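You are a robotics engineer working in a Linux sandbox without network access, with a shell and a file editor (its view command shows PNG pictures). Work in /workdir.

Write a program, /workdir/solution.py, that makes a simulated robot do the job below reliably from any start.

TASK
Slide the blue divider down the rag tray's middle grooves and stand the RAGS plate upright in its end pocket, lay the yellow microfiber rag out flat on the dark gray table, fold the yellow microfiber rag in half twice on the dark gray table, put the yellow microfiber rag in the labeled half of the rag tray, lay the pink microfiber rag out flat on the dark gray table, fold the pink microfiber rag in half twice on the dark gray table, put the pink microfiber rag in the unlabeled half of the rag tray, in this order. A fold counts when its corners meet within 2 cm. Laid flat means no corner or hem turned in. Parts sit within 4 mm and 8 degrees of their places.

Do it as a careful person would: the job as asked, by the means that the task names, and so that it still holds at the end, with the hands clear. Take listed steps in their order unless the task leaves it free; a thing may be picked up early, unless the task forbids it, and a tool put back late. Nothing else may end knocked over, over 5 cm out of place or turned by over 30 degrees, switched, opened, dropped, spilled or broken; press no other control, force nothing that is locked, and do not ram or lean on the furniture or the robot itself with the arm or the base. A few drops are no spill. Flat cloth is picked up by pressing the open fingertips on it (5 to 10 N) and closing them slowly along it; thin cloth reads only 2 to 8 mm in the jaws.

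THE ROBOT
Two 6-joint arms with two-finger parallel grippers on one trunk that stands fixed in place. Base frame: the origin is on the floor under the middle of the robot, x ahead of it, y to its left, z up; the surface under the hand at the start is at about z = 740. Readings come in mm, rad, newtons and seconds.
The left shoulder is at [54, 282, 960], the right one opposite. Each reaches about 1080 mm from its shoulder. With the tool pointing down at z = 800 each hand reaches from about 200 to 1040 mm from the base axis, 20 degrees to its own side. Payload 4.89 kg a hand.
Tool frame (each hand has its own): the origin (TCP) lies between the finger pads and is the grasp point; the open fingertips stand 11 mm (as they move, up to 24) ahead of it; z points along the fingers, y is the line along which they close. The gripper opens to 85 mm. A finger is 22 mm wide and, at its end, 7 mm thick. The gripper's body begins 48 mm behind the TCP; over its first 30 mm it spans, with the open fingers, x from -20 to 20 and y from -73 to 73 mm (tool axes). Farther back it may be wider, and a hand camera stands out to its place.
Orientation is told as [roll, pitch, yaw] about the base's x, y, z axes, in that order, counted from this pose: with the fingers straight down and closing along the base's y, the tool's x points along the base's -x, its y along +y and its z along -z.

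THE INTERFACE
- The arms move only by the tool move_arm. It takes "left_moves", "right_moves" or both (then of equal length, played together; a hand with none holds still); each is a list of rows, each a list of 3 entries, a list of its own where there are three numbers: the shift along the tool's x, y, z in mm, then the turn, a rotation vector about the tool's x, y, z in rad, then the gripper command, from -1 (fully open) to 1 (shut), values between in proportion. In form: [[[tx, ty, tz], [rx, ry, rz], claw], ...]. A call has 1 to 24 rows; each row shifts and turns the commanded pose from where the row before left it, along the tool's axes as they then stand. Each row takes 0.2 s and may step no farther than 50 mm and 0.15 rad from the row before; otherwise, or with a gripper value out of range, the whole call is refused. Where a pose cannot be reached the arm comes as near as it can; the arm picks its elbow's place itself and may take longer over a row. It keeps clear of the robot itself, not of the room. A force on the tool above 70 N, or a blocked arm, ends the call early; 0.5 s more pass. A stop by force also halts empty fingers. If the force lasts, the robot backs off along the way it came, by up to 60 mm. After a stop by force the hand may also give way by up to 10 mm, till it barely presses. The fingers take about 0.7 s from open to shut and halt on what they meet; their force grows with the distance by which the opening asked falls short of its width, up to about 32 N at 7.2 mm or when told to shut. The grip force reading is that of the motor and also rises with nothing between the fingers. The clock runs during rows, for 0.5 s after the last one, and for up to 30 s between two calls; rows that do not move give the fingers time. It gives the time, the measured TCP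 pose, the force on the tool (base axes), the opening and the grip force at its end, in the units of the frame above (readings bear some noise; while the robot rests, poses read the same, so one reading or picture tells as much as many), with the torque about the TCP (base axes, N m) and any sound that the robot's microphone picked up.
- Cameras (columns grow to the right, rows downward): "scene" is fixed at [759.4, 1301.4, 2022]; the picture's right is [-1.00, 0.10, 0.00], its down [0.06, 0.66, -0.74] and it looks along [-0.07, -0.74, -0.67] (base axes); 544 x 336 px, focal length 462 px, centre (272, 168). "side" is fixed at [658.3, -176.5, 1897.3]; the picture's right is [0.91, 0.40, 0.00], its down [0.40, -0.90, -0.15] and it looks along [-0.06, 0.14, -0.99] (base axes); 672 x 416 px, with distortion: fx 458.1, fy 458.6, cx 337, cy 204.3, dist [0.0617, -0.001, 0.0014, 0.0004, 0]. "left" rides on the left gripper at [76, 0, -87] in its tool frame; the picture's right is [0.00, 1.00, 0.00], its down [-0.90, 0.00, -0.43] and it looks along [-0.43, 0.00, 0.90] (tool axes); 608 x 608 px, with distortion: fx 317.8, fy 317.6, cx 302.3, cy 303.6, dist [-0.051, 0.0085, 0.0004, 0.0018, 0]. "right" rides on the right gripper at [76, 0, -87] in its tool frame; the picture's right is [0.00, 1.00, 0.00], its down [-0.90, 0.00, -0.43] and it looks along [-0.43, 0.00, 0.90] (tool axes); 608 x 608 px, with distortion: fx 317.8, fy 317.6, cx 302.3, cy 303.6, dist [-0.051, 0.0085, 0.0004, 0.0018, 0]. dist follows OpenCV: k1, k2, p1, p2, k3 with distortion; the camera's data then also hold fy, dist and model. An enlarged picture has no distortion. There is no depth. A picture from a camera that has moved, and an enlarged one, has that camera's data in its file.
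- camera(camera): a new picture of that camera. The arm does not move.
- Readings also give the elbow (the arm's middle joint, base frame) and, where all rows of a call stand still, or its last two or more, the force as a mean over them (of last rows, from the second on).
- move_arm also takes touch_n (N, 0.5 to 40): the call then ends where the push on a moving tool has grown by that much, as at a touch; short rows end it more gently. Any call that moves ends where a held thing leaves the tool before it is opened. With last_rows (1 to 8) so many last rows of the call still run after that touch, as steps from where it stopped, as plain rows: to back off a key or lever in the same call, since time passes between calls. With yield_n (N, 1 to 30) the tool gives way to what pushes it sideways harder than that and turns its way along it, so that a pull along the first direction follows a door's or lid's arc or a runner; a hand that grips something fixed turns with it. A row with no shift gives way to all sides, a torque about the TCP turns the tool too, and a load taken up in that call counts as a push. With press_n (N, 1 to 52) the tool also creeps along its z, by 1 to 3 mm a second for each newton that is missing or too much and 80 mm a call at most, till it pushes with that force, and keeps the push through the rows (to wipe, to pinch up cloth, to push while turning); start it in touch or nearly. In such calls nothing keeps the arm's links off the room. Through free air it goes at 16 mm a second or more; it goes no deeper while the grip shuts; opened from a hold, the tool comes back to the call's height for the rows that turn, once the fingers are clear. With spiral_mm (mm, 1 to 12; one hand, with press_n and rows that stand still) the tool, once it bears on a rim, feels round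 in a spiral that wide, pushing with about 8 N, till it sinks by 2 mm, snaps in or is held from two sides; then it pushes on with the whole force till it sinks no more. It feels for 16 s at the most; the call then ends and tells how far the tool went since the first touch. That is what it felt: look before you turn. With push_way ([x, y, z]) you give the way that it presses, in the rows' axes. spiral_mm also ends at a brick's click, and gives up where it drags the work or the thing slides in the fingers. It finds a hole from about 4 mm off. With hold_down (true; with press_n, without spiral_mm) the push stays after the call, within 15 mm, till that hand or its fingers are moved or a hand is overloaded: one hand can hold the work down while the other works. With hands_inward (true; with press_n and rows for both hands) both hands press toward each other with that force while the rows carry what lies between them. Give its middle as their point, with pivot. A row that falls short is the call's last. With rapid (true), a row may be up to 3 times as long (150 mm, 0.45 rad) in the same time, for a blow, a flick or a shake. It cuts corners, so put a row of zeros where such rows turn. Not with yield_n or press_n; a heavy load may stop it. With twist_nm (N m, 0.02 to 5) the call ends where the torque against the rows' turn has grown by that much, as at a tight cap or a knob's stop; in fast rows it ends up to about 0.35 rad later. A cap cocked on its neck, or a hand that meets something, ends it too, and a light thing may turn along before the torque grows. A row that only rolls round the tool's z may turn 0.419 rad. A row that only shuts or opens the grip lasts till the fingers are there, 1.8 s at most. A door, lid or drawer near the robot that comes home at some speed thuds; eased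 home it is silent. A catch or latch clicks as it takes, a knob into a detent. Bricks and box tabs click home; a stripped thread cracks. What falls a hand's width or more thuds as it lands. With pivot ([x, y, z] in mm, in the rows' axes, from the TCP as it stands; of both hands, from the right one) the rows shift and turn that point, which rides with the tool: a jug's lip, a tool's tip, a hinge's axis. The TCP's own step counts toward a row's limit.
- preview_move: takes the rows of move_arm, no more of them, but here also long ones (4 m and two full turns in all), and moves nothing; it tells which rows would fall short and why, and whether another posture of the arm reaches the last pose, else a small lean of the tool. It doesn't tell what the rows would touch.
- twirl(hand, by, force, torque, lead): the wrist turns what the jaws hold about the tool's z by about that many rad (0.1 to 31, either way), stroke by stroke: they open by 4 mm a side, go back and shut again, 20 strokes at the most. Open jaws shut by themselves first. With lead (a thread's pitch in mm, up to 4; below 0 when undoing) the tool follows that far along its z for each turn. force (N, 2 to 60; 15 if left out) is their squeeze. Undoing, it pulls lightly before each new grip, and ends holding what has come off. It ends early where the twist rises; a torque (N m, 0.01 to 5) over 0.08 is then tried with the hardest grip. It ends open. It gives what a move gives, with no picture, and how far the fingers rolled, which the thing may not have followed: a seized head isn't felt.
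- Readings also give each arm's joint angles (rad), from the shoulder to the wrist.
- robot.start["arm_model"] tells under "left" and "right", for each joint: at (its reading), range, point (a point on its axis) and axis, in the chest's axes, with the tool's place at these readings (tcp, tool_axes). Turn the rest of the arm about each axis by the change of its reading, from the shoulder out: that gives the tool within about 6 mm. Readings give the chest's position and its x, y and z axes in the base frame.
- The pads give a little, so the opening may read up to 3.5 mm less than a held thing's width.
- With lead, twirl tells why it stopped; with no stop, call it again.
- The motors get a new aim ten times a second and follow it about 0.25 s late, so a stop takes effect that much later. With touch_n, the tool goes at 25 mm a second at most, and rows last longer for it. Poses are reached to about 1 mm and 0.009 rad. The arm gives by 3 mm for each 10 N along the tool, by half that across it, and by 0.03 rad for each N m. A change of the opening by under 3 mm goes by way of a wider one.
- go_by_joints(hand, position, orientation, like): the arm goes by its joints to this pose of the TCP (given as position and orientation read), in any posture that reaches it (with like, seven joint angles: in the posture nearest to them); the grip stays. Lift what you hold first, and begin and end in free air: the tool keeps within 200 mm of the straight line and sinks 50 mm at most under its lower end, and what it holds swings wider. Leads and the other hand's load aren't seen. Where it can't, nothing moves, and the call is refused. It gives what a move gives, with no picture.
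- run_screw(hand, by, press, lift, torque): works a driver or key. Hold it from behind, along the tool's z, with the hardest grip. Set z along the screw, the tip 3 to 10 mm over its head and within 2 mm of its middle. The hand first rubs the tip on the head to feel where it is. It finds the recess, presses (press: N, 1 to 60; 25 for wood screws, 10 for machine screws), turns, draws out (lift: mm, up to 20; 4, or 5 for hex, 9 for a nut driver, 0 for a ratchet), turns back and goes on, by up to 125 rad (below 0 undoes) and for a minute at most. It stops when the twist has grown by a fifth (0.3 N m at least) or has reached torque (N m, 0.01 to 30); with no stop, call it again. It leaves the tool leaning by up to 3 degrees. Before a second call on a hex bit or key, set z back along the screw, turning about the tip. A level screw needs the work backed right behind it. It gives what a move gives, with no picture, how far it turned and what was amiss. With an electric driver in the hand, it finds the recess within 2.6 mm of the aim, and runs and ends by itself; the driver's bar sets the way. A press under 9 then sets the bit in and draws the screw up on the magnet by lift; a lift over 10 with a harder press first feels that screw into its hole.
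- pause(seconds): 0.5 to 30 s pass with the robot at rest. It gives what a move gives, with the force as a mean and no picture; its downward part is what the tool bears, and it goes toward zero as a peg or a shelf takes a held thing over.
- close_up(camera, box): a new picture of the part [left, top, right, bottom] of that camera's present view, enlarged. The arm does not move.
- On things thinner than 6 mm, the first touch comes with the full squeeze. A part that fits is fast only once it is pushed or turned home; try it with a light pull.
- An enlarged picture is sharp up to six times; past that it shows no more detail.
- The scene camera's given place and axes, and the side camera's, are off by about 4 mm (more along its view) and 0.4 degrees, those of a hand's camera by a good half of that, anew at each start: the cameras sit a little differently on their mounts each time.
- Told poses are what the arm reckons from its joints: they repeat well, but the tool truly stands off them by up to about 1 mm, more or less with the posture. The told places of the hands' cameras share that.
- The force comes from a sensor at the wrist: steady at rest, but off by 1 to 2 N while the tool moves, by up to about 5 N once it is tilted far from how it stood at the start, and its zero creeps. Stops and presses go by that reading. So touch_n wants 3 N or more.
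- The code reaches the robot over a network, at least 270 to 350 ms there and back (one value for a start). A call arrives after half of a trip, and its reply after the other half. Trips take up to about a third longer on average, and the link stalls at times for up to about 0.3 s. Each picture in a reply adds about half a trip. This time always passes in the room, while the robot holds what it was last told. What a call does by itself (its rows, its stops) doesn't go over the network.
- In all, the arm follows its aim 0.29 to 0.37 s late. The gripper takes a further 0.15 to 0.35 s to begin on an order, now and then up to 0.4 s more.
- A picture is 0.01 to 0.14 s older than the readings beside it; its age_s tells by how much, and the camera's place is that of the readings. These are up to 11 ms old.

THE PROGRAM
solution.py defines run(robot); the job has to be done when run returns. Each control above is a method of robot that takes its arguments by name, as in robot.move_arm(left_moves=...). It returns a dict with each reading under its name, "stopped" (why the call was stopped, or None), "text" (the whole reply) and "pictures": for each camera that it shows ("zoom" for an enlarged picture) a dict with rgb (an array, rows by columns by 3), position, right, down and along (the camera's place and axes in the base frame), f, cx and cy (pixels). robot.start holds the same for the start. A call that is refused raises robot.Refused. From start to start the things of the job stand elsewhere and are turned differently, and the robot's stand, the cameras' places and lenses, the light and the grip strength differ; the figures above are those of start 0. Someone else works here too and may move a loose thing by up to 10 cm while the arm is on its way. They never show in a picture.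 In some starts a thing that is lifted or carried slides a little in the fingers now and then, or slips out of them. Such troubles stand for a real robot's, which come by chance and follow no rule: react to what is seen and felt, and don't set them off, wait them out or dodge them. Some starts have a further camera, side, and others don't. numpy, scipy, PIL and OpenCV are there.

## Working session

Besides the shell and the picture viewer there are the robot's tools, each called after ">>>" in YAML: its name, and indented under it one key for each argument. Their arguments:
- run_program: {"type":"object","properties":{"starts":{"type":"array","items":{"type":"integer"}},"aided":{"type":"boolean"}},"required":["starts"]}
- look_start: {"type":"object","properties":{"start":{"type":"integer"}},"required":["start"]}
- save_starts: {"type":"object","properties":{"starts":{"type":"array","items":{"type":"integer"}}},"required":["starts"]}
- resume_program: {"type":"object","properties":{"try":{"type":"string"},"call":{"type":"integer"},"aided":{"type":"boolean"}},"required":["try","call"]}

Start 0 reads:
clock: 0.0
left_position: [531.3, 266.0, 1021.7]
left_orientation: [0.0, 0.0, 0.0]
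left_ft_force: [0.0, 0.0, 0.0]
left_moment: [0.0, 0.0, 0.0]
left_gripper_width: 85.2
left_grasp_force: 0.1
left_joint angles: [0.042, 0.01, 0.0, 1.876, 1.885, 1.571, 0.042]
left_elbow: [64.0, 413.1, 1384.9]
right_position: [575.0, -149.8, 1025.5]
right_orientation: [0.0, 0.0, 0.0]
right_ft_force: [0.0, 0.0, 0.0]
right_moment: [0.0, 0.0, 0.0]
right_gripper_width: 85.2
right_grasp_force: 0.2
right_joint angles: [0.251, 0.211, 0.0, 1.639, 1.85, 1.571, 0.251]
right_elbow: [144.9, -391.0, 1375.9]
chest position: [0.0, -0.1, 960.2]
chest axes: [[1.0, -0.0004, 0.0], [0.0004, 1.0, 0.0], [0.0, 0.0, 1.0]]
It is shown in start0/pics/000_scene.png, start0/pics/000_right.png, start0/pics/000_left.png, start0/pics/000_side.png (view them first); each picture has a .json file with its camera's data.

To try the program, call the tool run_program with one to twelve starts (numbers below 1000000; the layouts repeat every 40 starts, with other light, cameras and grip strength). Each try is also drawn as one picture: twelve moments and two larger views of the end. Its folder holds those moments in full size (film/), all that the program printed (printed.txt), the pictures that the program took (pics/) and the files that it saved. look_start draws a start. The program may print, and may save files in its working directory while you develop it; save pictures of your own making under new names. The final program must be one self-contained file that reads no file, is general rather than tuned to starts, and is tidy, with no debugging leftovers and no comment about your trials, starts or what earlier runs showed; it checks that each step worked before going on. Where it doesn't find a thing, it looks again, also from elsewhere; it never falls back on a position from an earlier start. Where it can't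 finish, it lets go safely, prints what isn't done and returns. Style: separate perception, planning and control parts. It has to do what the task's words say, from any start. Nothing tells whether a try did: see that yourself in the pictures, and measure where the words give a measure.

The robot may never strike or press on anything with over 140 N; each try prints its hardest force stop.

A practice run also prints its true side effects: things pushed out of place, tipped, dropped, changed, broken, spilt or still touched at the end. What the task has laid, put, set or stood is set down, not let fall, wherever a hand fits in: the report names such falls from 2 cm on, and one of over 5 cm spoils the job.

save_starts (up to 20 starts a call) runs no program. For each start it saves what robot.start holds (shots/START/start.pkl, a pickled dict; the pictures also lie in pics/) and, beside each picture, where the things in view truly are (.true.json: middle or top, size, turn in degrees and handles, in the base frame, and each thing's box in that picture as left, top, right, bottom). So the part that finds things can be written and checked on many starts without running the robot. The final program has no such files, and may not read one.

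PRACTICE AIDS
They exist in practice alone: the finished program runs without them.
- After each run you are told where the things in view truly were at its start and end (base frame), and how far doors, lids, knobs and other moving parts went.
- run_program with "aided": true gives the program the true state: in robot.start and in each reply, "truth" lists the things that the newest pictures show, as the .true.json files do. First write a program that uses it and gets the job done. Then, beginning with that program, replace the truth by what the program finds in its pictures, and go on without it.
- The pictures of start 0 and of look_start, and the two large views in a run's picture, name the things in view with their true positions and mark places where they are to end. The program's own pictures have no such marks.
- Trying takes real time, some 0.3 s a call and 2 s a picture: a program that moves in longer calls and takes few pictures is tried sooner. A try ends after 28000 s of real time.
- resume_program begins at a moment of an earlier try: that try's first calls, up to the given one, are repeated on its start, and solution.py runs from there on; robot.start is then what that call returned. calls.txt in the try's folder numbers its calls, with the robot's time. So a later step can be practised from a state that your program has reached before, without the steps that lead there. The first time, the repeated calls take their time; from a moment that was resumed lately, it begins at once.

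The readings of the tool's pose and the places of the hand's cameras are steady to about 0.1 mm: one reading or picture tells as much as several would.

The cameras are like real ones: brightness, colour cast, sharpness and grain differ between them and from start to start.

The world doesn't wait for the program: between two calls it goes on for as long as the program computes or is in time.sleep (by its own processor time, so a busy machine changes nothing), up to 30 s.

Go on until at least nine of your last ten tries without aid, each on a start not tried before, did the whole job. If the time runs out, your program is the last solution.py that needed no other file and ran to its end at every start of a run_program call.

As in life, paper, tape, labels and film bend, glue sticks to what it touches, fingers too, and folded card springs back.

```bash
cd /workdir; ls -laR . | head -50; nproc; free -g; python3 -c "import numpy, scipy, cv2, PIL; print(numpy.__version__, scipy.__version__, cv2.__version__, PIL.__version__)"; for f in start0/pics/*.json; do echo $f; cat $f; echo; done
```

```text
.:
total 16
drwxr-xr-x  4 agent agent 4096 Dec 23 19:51 .
drwxr-xr-x 22 root  root  4096 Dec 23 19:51 ..
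drwxr-xr-x  2 agent agent 4096 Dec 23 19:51 pics
drwxr-xr-x  3 agent agent 4096 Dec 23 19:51 start0

./pics:
total 8
drwxr-xr-x 2 agent agent 4096 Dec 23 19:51 .
drwxr-xr-x 4 agent agent 4096 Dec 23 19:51 ..

./start0:
total 12
drwxr-xr-x 3 agent agent 4096 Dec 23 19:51 .
drwxr-xr-x 4 agent agent 4096 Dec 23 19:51 ..
drwxr-xr-x 2 agent agent 4096 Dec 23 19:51 pics

./start0/pics:
total 1516
drwxr-xr-x 2 agent agent   4096 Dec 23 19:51 .
drwxr-xr-x 3 agent agent   4096 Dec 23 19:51 ..
-rw-r--r-- 1 agent agent    271 Jan  1  1970 000_left.json
-rw-r--r-- 1 agent agent 485242 Jan  1  1970 000_left.png
-rw-r--r-- 1 agent agent    272 Jan  1  1970 000_right.json
-rw-r--r-- 1 agent agent 446081 Jan  1  1970 000_right.png
-rw-r--r-- 1 agent agent    195 Jan  1  1970 000_scene.json
-rw-r--r-- 1 agent agent 249737 Jan  1  1970 000_scene.png
-rw-r--r-- 1 agent agent    272 Jan  1  1970 000_side.json
-rw-r--r-- 1 agent agent 341707 Jan  1  1970 000_side.png
2
               total        used        free      shared  buff/cache   available
Mem:               3           0           3           0           0           3
Swap:              0           0           0
2.3.5 1.16.1 4.12.0 12.3.0
start0/pics/000_left.json
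{"position": [454.7, 266.1, 1108.5], "right": [0.0002, 1.0, -0.0018], "down": [0.9022, 0.0007, 0.4313], "along": [0.4313, -0.0018, -0.9022], "f": 317.8, "cx": 302.3, "cy": 303.6, "fy": 317.6, "dist": [-0.051, 0.0085, 0.0004, 0.0018, 0], "model": "radial", "age_s": 0.035}
start0/pics/000_right.json
{"position": [499.5, -149.8, 1111.9], "right": [-0.0002, 1.0, -0.001], "down": [0.9022, 0.0006, 0.4312], "along": [0.4312, -0.0009, -0.9022], "f": 317.8, "cx": 302.3, "cy": 303.6, "fy": 317.6, "dist": [-0.051, 0.0085, 0.0004, 0.0018, 0], "model": "radial", "age_s": 0.052}
start0/pics/000_scene.json
{"position": [759.4, 1301.4, 2022.0], "right": [-0.9954, 0.0962, 0.0], "down": [0.0642, 0.6642, -0.7448], "along": [-0.0716, -0.7413, -0.6673], "f": 461.6, "cx": 272.0, "cy": 168.0, "age_s": 0.1}
start0/pics/000_side.json
{"position": [658.3, -176.5, 1897.3], "right": [0.9149, 0.4038, 0.0], "down": [0.3992, -0.9044, -0.1508], "along": [-0.0609, 0.138, -0.9886], "f": 458.1, "cx": 337.0, "cy": 204.3, "fy": 458.6, "dist": [0.0617, -0.001, 0.0014, 0.0004, 0], "model": "radial", "age_s": 0.115}
```

View /workdir/start0/pics/000_scene.png

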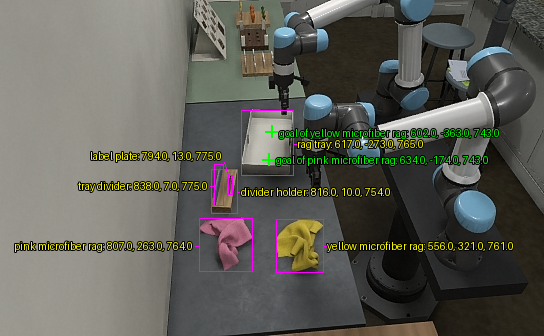

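View /workdir/start0/pics/000_side.png

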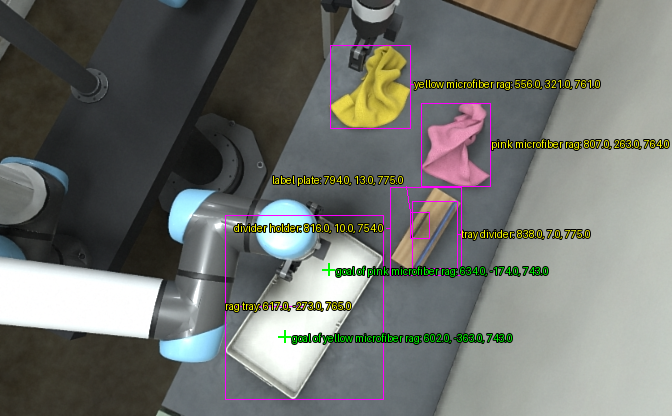

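View /workdir/start0/pics/000_left.png

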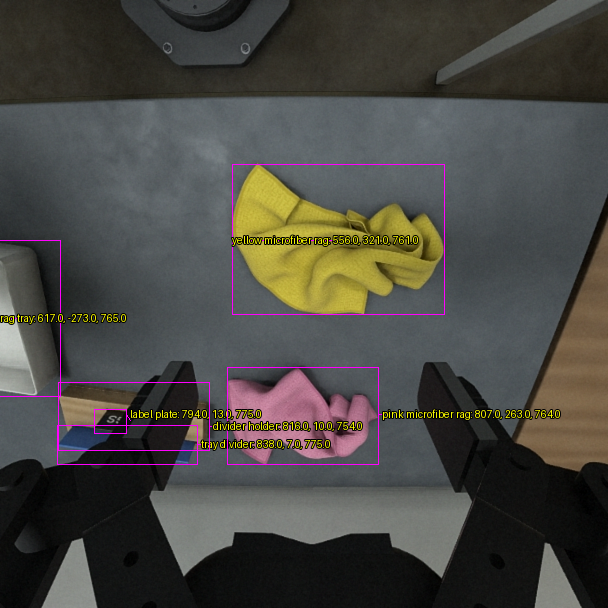

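View /workdir/start0/pics/000_right.png

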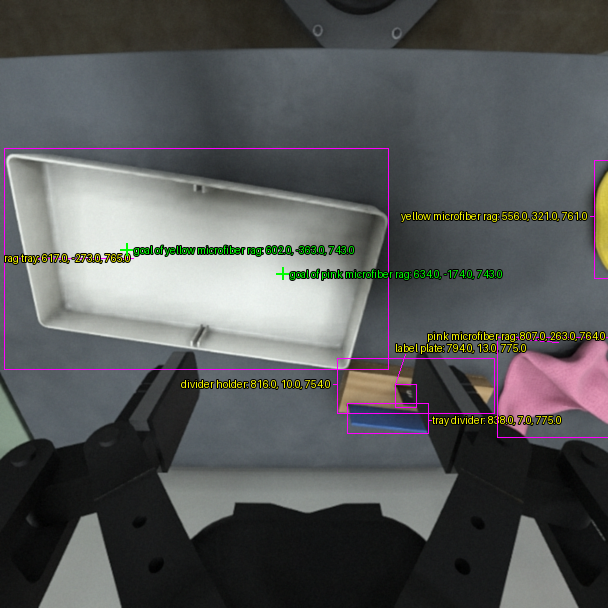

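>>> save_starts:
  starts: [0,1,2,3,4,5,6,7,8,9,10,11,12,13,14,15,16,17,18,19]

```text
shots/0: start.pkl, pics/000_scene.true.json, pics/000_right.true.json, pics/000_left.true.json, pics/000_side.true.json
shots/1: start.pkl, pics/000_scene.true.json, pics/000_right.true.json, pics/000_left.true.json, pics/000_side.true.json
shots/2: start.pkl, pics/000_scene.true.json, pics/000_right.true.json, pics/000_left.true.json, pics/000_side.true.json
shots/3: start.pkl, pics/000_scene.true.json, pics/000_right.true.json, pics/000_left.true.json, pics/000_side.true.json
shots/4: start.pkl, pics/000_scene.true.json, pics/000_right.true.json, pics/000_left.true.json, pics/000_side.true.json
shots/5: start.pkl, pics/000_scene.true.json, pics/000_right.true.json, pics/000_left.true.json, pics/000_side.true.json
shots/6: start.pkl, pics/000_scene.true.json, pics/000_right.true.json, pics/000_left.true.json, pics/000_side.true.json
shots/7: start.pkl, pics/000_scene.true.json, pics/000_right.true.json, pics/000_left.true.json, pics/000_side.true.json
shots/8: start.pkl, pics/000_scene.true.json, pics/000_right.true.json, pics/000_left.true.json, pics/000_side.true.json
shots/9: start.pkl, pics/000_scene.true.json, pics/000_right.true.json, pics/000_left.true.json, pics/000_side.true.json
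shots/10: start.pkl, pics/000_scene.true.json, pics/000_right.true.json, pics/000_left.true.json, pics/000_side.true.json
shots/11: start.pkl, pics/000_scene.true.json, pics/000_right.true.json, pics/000_left.true.json, pics/000_side.true.json
shots/12: start.pkl, pics/000_scene.true.json, pics/000_right.true.json, pics/000_left.true.json, pics/000_side.true.json
shots/13: start.pkl, pics/000_scene.true.json, pics/000_right.true.json, pics/000_left.true.json, pics/000_side.true.json
shots/14: start.pkl, pics/000_scene.true.json, pics/000_right.true.json, pics/000_left.true.json, pics/000_side.true.json
shots/15: start.pkl, pics/000_scene.true.json, pics/000_right.true.json, pics/000_left.true.json, pics/000_side.true.json
shots/16: start.pkl, pics/000_scene.true.json, pics/000_right.true.json, pics/000_left.true.json, pics/000_side.true.json
shots/17: start.pkl, pics/000_scene.true.json, pics/000_right.true.json, pics/000_left.true.json, pics/000_side.true.json
shots/18: start.pkl, pics/000_scene.true.json, pics/000_right.true.json, pics/000_left.true.json, pics/000_side.true.json
shots/19: start.pkl, pics/000_scene.true.json, pics/000_right.true.json, pics/000_left.true.json, pics/000_side.true.json
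```

```bash
cd /workdir; ls -R shots | head -40; for f in shots/0/pics/*.true.json; do echo $f; cat $f; echo; done
```

```text
shots:
0
1
10
11
12
13
14
15
16
17
18
19
2
3
4
5
6
7
8
9

shots/0:
pics
start.pkl

shots/0/pics:
000_left.json
000_left.png
000_left.true.json
000_right.json
000_right.png
000_right.true.json
000_scene.json
000_scene.png
000_scene.true.json
000_side.json
000_side.png
000_side.true.json

shots/0/pics/000_left.true.json
{"time_s": 0.0, "things": [{"name": "rag tray", "centre": [617.0, -273.0, 765.0], "size": [196.0, 393.0, 50.0], "yaw": -9.0, "tilt": 0, "foot_top_z": [740.0, 790.0], "box": [-10, 240, 60, 396]}, {"name": "tray divider", "centre": [838.0, 7.0, 775.0], "size": [188.0, 4.0, 58.0], "yaw": -99.0, "tilt": 0, "foot_top_z": [746.0, 804.0], "box": [57, 425, 197, 464]}, {"name": "label plate", "centre": [794.0, 13.0, 775.0], "size": [70.0, 5.0, 58.0], "yaw": -99.0, "tilt": 0, "foot_top_z": [746.0, 804.0], "box": [94, 409, 126, 433]}, {"name": "yellow microfiber rag", "centre": [556.0, 321.0, 761.0], "corners": [[584.0, 202.0, 746.0], [642.0, 342.0, 744.0], [516.0, 401.0, 741.0], [464.0, 215.0, 741.0]], "top_z": 803.0, "own_corners": [[596.0, 382.0, 741.0], [510.0, 313.0, 748.0], [464.0, 215.0, 741.0], [642.0, 342.0, 744.0]], "lies_open": 0.31, "box": [232, 164, 444, 314]}, {"name": "dark gray table", "top": [700.0, -5.0, 740.0], "size": [1210.0, 578.0], "yaw": -90.0}, {"name": "labeled half of the rag tray", "top": [602.0, -363.0, 743.0], "size": [186.0, 180.0], "yaw": -9.0}, {"name": "pink microfiber rag", "centre": [807.0, 263.0, 764.0], "corners": [[759.0, 154.0, 741.0], [911.0, 203.0, 761.0], [825.0, 380.0, 741.0], [724.0, 258.0, 751.0]], "top_z": 811.0, "own_corners": [[825.0, 380.0, 741.0], [810.0, 277.0, 741.0], [911.0, 203.0, 761.0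], [759.0, 257.0, 741.0]], "lies_open": 0.27, "box": [227, 367, 378, 464]}, {"name": "unlabeled half of the rag tray", "top": [634.0, -174.0, 743.0], "size": [186.0, 180.0], "yaw": -9.0}, {"name": "divider holder", "centre": [816.0, 10.0, 754.0], "size": [210.0, 75.0, 28.0], "yaw": -99.0, "tilt": 0, "foot_top_z": [740.0, 768.0], "box": [58, 382, 209, 450]}]}
shots/0/pics/000_right.true.json
{"time_s": 0.0, "things": [{"name": "rag tray", "centre": [617.0, -273.0, 765.0], "size": [196.0, 393.0, 50.0], "yaw": -9.0, "tilt": 0, "foot_top_z": [740.0, 790.0], "box": [4, 148, 388, 369]}, {"name": "tray divider", "centre": [838.0, 7.0, 775.0], "size": [188.0, 4.0, 58.0], "yaw": -99.0, "tilt": 0, "foot_top_z": [746.0, 804.0], "box": [347, 403, 428, 433]}, {"name": "label plate", "centre": [794.0, 13.0, 775.0], "size": [70.0, 5.0, 58.0], "yaw": -99.0, "tilt": 0, "foot_top_z": [746.0, 804.0], "box": [395, 384, 416, 407]}, {"name": "yellow microfiber rag", "centre": [556.0, 321.0, 761.0], "corners": [[584.0, 202.0, 746.0], [642.0, 342.0, 744.0], [516.0, 401.0, 741.0], [464.0, 215.0, 741.0]], "top_z": 803.0, "own_corners": [[596.0, 382.0, 741.0], [510.0, 313.0, 748.0], [464.0, 215.0, 741.0], [642.0, 342.0, 744.0]], "lies_open": 0.31, "box": [594, 160, 619, 278]}, {"name": "dark gray table", "top": [700.0, -5.0, 740.0], "size": [1210.0, 578.0], "yaw": -90.0}, {"name": "labeled half of the rag tray", "top": [602.0, -363.0, 743.0], "size": [186.0, 180.0], "yaw": -9.0}, {"name": "pink microfiber rag", "centre": [807.0, 263.0, 764.0], "corners": [[759.0, 154.0, 741.0], [911.0, 203.0, 761.0], [825.0, 380.0, 741.0], [724.0, 258.0, 751.0]], "top_z": 811.0, "own_corners": [[825.0, 380.0, 741.0], [810.0, 277.0, 741.0], [911.0, 203.0, 761.0], [759.0, 257.0, 741.0]], "lies_open": 0.27, "box": [497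, 337, 619, 437]}, {"name": "unlabeled half of the rag tray", "top": [634.0, -174.0, 743.0], "size": [186.0, 180.0], "yaw": -9.0}, {"name": "divider holder", "centre": [816.0, 10.0, 754.0], "size": [210.0, 75.0, 28.0], "yaw": -99.0, "tilt": 0, "foot_top_z": [740.0, 768.0], "box": [337, 358, 494, 413]}]}
shots/0/pics/000_scene.true.json
{"time_s": 0.0, "things": [{"name": "rag tray", "centre": [617.0, -273.0, 765.0], "size": [196.0, 393.0, 50.0], "yaw": -9.0, "tilt": 0, "foot_top_z": [740.0, 790.0], "box": [241, 110, 293, 175]}, {"name": "tray divider", "centre": [838.0, 7.0, 775.0], "size": [188.0, 4.0, 58.0], "yaw": -99.0, "tilt": 0, "foot_top_z": [746.0, 804.0], "box": [214, 164, 223, 205]}, {"name": "label plate", "centre": [794.0, 13.0, 775.0], "size": [70.0, 5.0, 58.0], "yaw": -99.0, "tilt": 0, "foot_top_z": [746.0, 804.0], "box": [228, 175, 232, 194]}, {"name": "yellow microfiber rag", "centre": [556.0, 321.0, 761.0], "corners": [[584.0, 202.0, 746.0], [642.0, 342.0, 744.0], [516.0, 401.0, 741.0], [464.0, 215.0, 741.0]], "top_z": 803.0, "own_corners": [[596.0, 382.0, 741.0], [510.0, 313.0, 748.0], [464.0, 215.0, 741.0], [642.0, 342.0, 744.0]], "lies_open": 0.31, "box": [276, 219, 323, 272]}, {"name": "dark gray table", "top": [700.0, -5.0, 740.0], "size": [1210.0, 578.0], "yaw": -90.0}, {"name": "labeled half of the rag tray", "top": [602.0, -363.0, 743.0], "size": [186.0, 180.0], "yaw": -9.0}, {"name": "pink microfiber rag", "centre": [807.0, 263.0, 764.0], "corners": [[759.0, 154.0, 741.0], [911.0, 203.0, 761.0], [825.0, 380.0, 741.0], [724.0, 258.0, 751.0]], "top_z": 811.0, "own_corners": [[825.0, 380.0, 741.0], [810.0, 277.0, 741.0], [911.0, 203.0, 761.0], [759.0, 257.0, 741.0]], "lies_open": 0.27, "box": [199, 218, 252, 271]}, {"name": "unlabeled half of the rag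 tray", "top": [634.0, -174.0, 743.0], "size": [186.0, 180.0], "yaw": -9.0}, {"name": "divider holder", "centre": [816.0, 10.0, 754.0], "size": [210.0, 75.0, 28.0], "yaw": -99.0, "tilt": 0, "foot_top_z": [740.0, 768.0], "box": [211, 169, 237, 213]}]}
shots/0/pics/000_side.true.json
{"time_s": 0.0, "things": [{"name": "rag tray", "centre": [617.0, -273.0, 765.0], "size": [196.0, 393.0, 50.0], "yaw": -9.0, "tilt": 0, "foot_top_z": [740.0, 790.0], "box": [225, 215, 383, 399]}, {"name": "tray divider", "centre": [838.0, 7.0, 775.0], "size": [188.0, 4.0, 58.0], "yaw": -99.0, "tilt": 0, "foot_top_z": [746.0, 804.0], "box": [412, 201, 457, 268]}, {"name": "label plate", "centre": [794.0, 13.0, 775.0], "size": [70.0, 5.0, 58.0], "yaw": -99.0, "tilt": 0, "foot_top_z": [746.0, 804.0], "box": [410, 212, 429, 238]}, {"name": "yellow microfiber rag", "centre": [556.0, 321.0, 761.0], "corners": [[584.0, 202.0, 746.0], [642.0, 342.0, 744.0], [516.0, 401.0, 741.0], [464.0, 215.0, 741.0]], "top_z": 803.0, "own_corners": [[596.0, 382.0, 741.0], [510.0, 313.0, 748.0], [464.0, 215.0, 741.0], [642.0, 342.0, 744.0]], "lies_open": 0.31, "box": [330, 45, 410, 128]}, {"name": "dark gray table", "top": [700.0, -5.0, 740.0], "size": [1210.0, 578.0], "yaw": -90.0}, {"name": "labeled half of the rag tray", "top": [602.0, -363.0, 743.0], "size": [186.0, 180.0], "yaw": -9.0}, {"name": "pink microfiber rag", "centre": [807.0, 263.0, 764.0], "corners": [[759.0, 154.0, 741.0], [911.0, 203.0, 761.0], [825.0, 380.0, 741.0], [724.0, 258.0, 751.0]], "top_z": 811.0, "own_corners": [[825.0, 380.0, 741.0], [810.0, 277.0, 741.0], [911.0, 203.0, 761.0], [759.0, 257.0, 741.0]], "lies_open": 0.27, "box": [421, 103, 490, 186]}, {"name": "unlabeled half of the rag tray", "top": [634.0, -174.0, 743.0], "size": [186.0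, 180.0], "yaw": -9.0}, {"name": "divider holder", "centre": [816.0, 10.0, 754.0], "size": [210.0, 75.0, 28.0], "yaw": -99.0, "tilt": 0, "foot_top_z": [740.0, 768.0], "box": [390, 187, 461, 275]}]}
```

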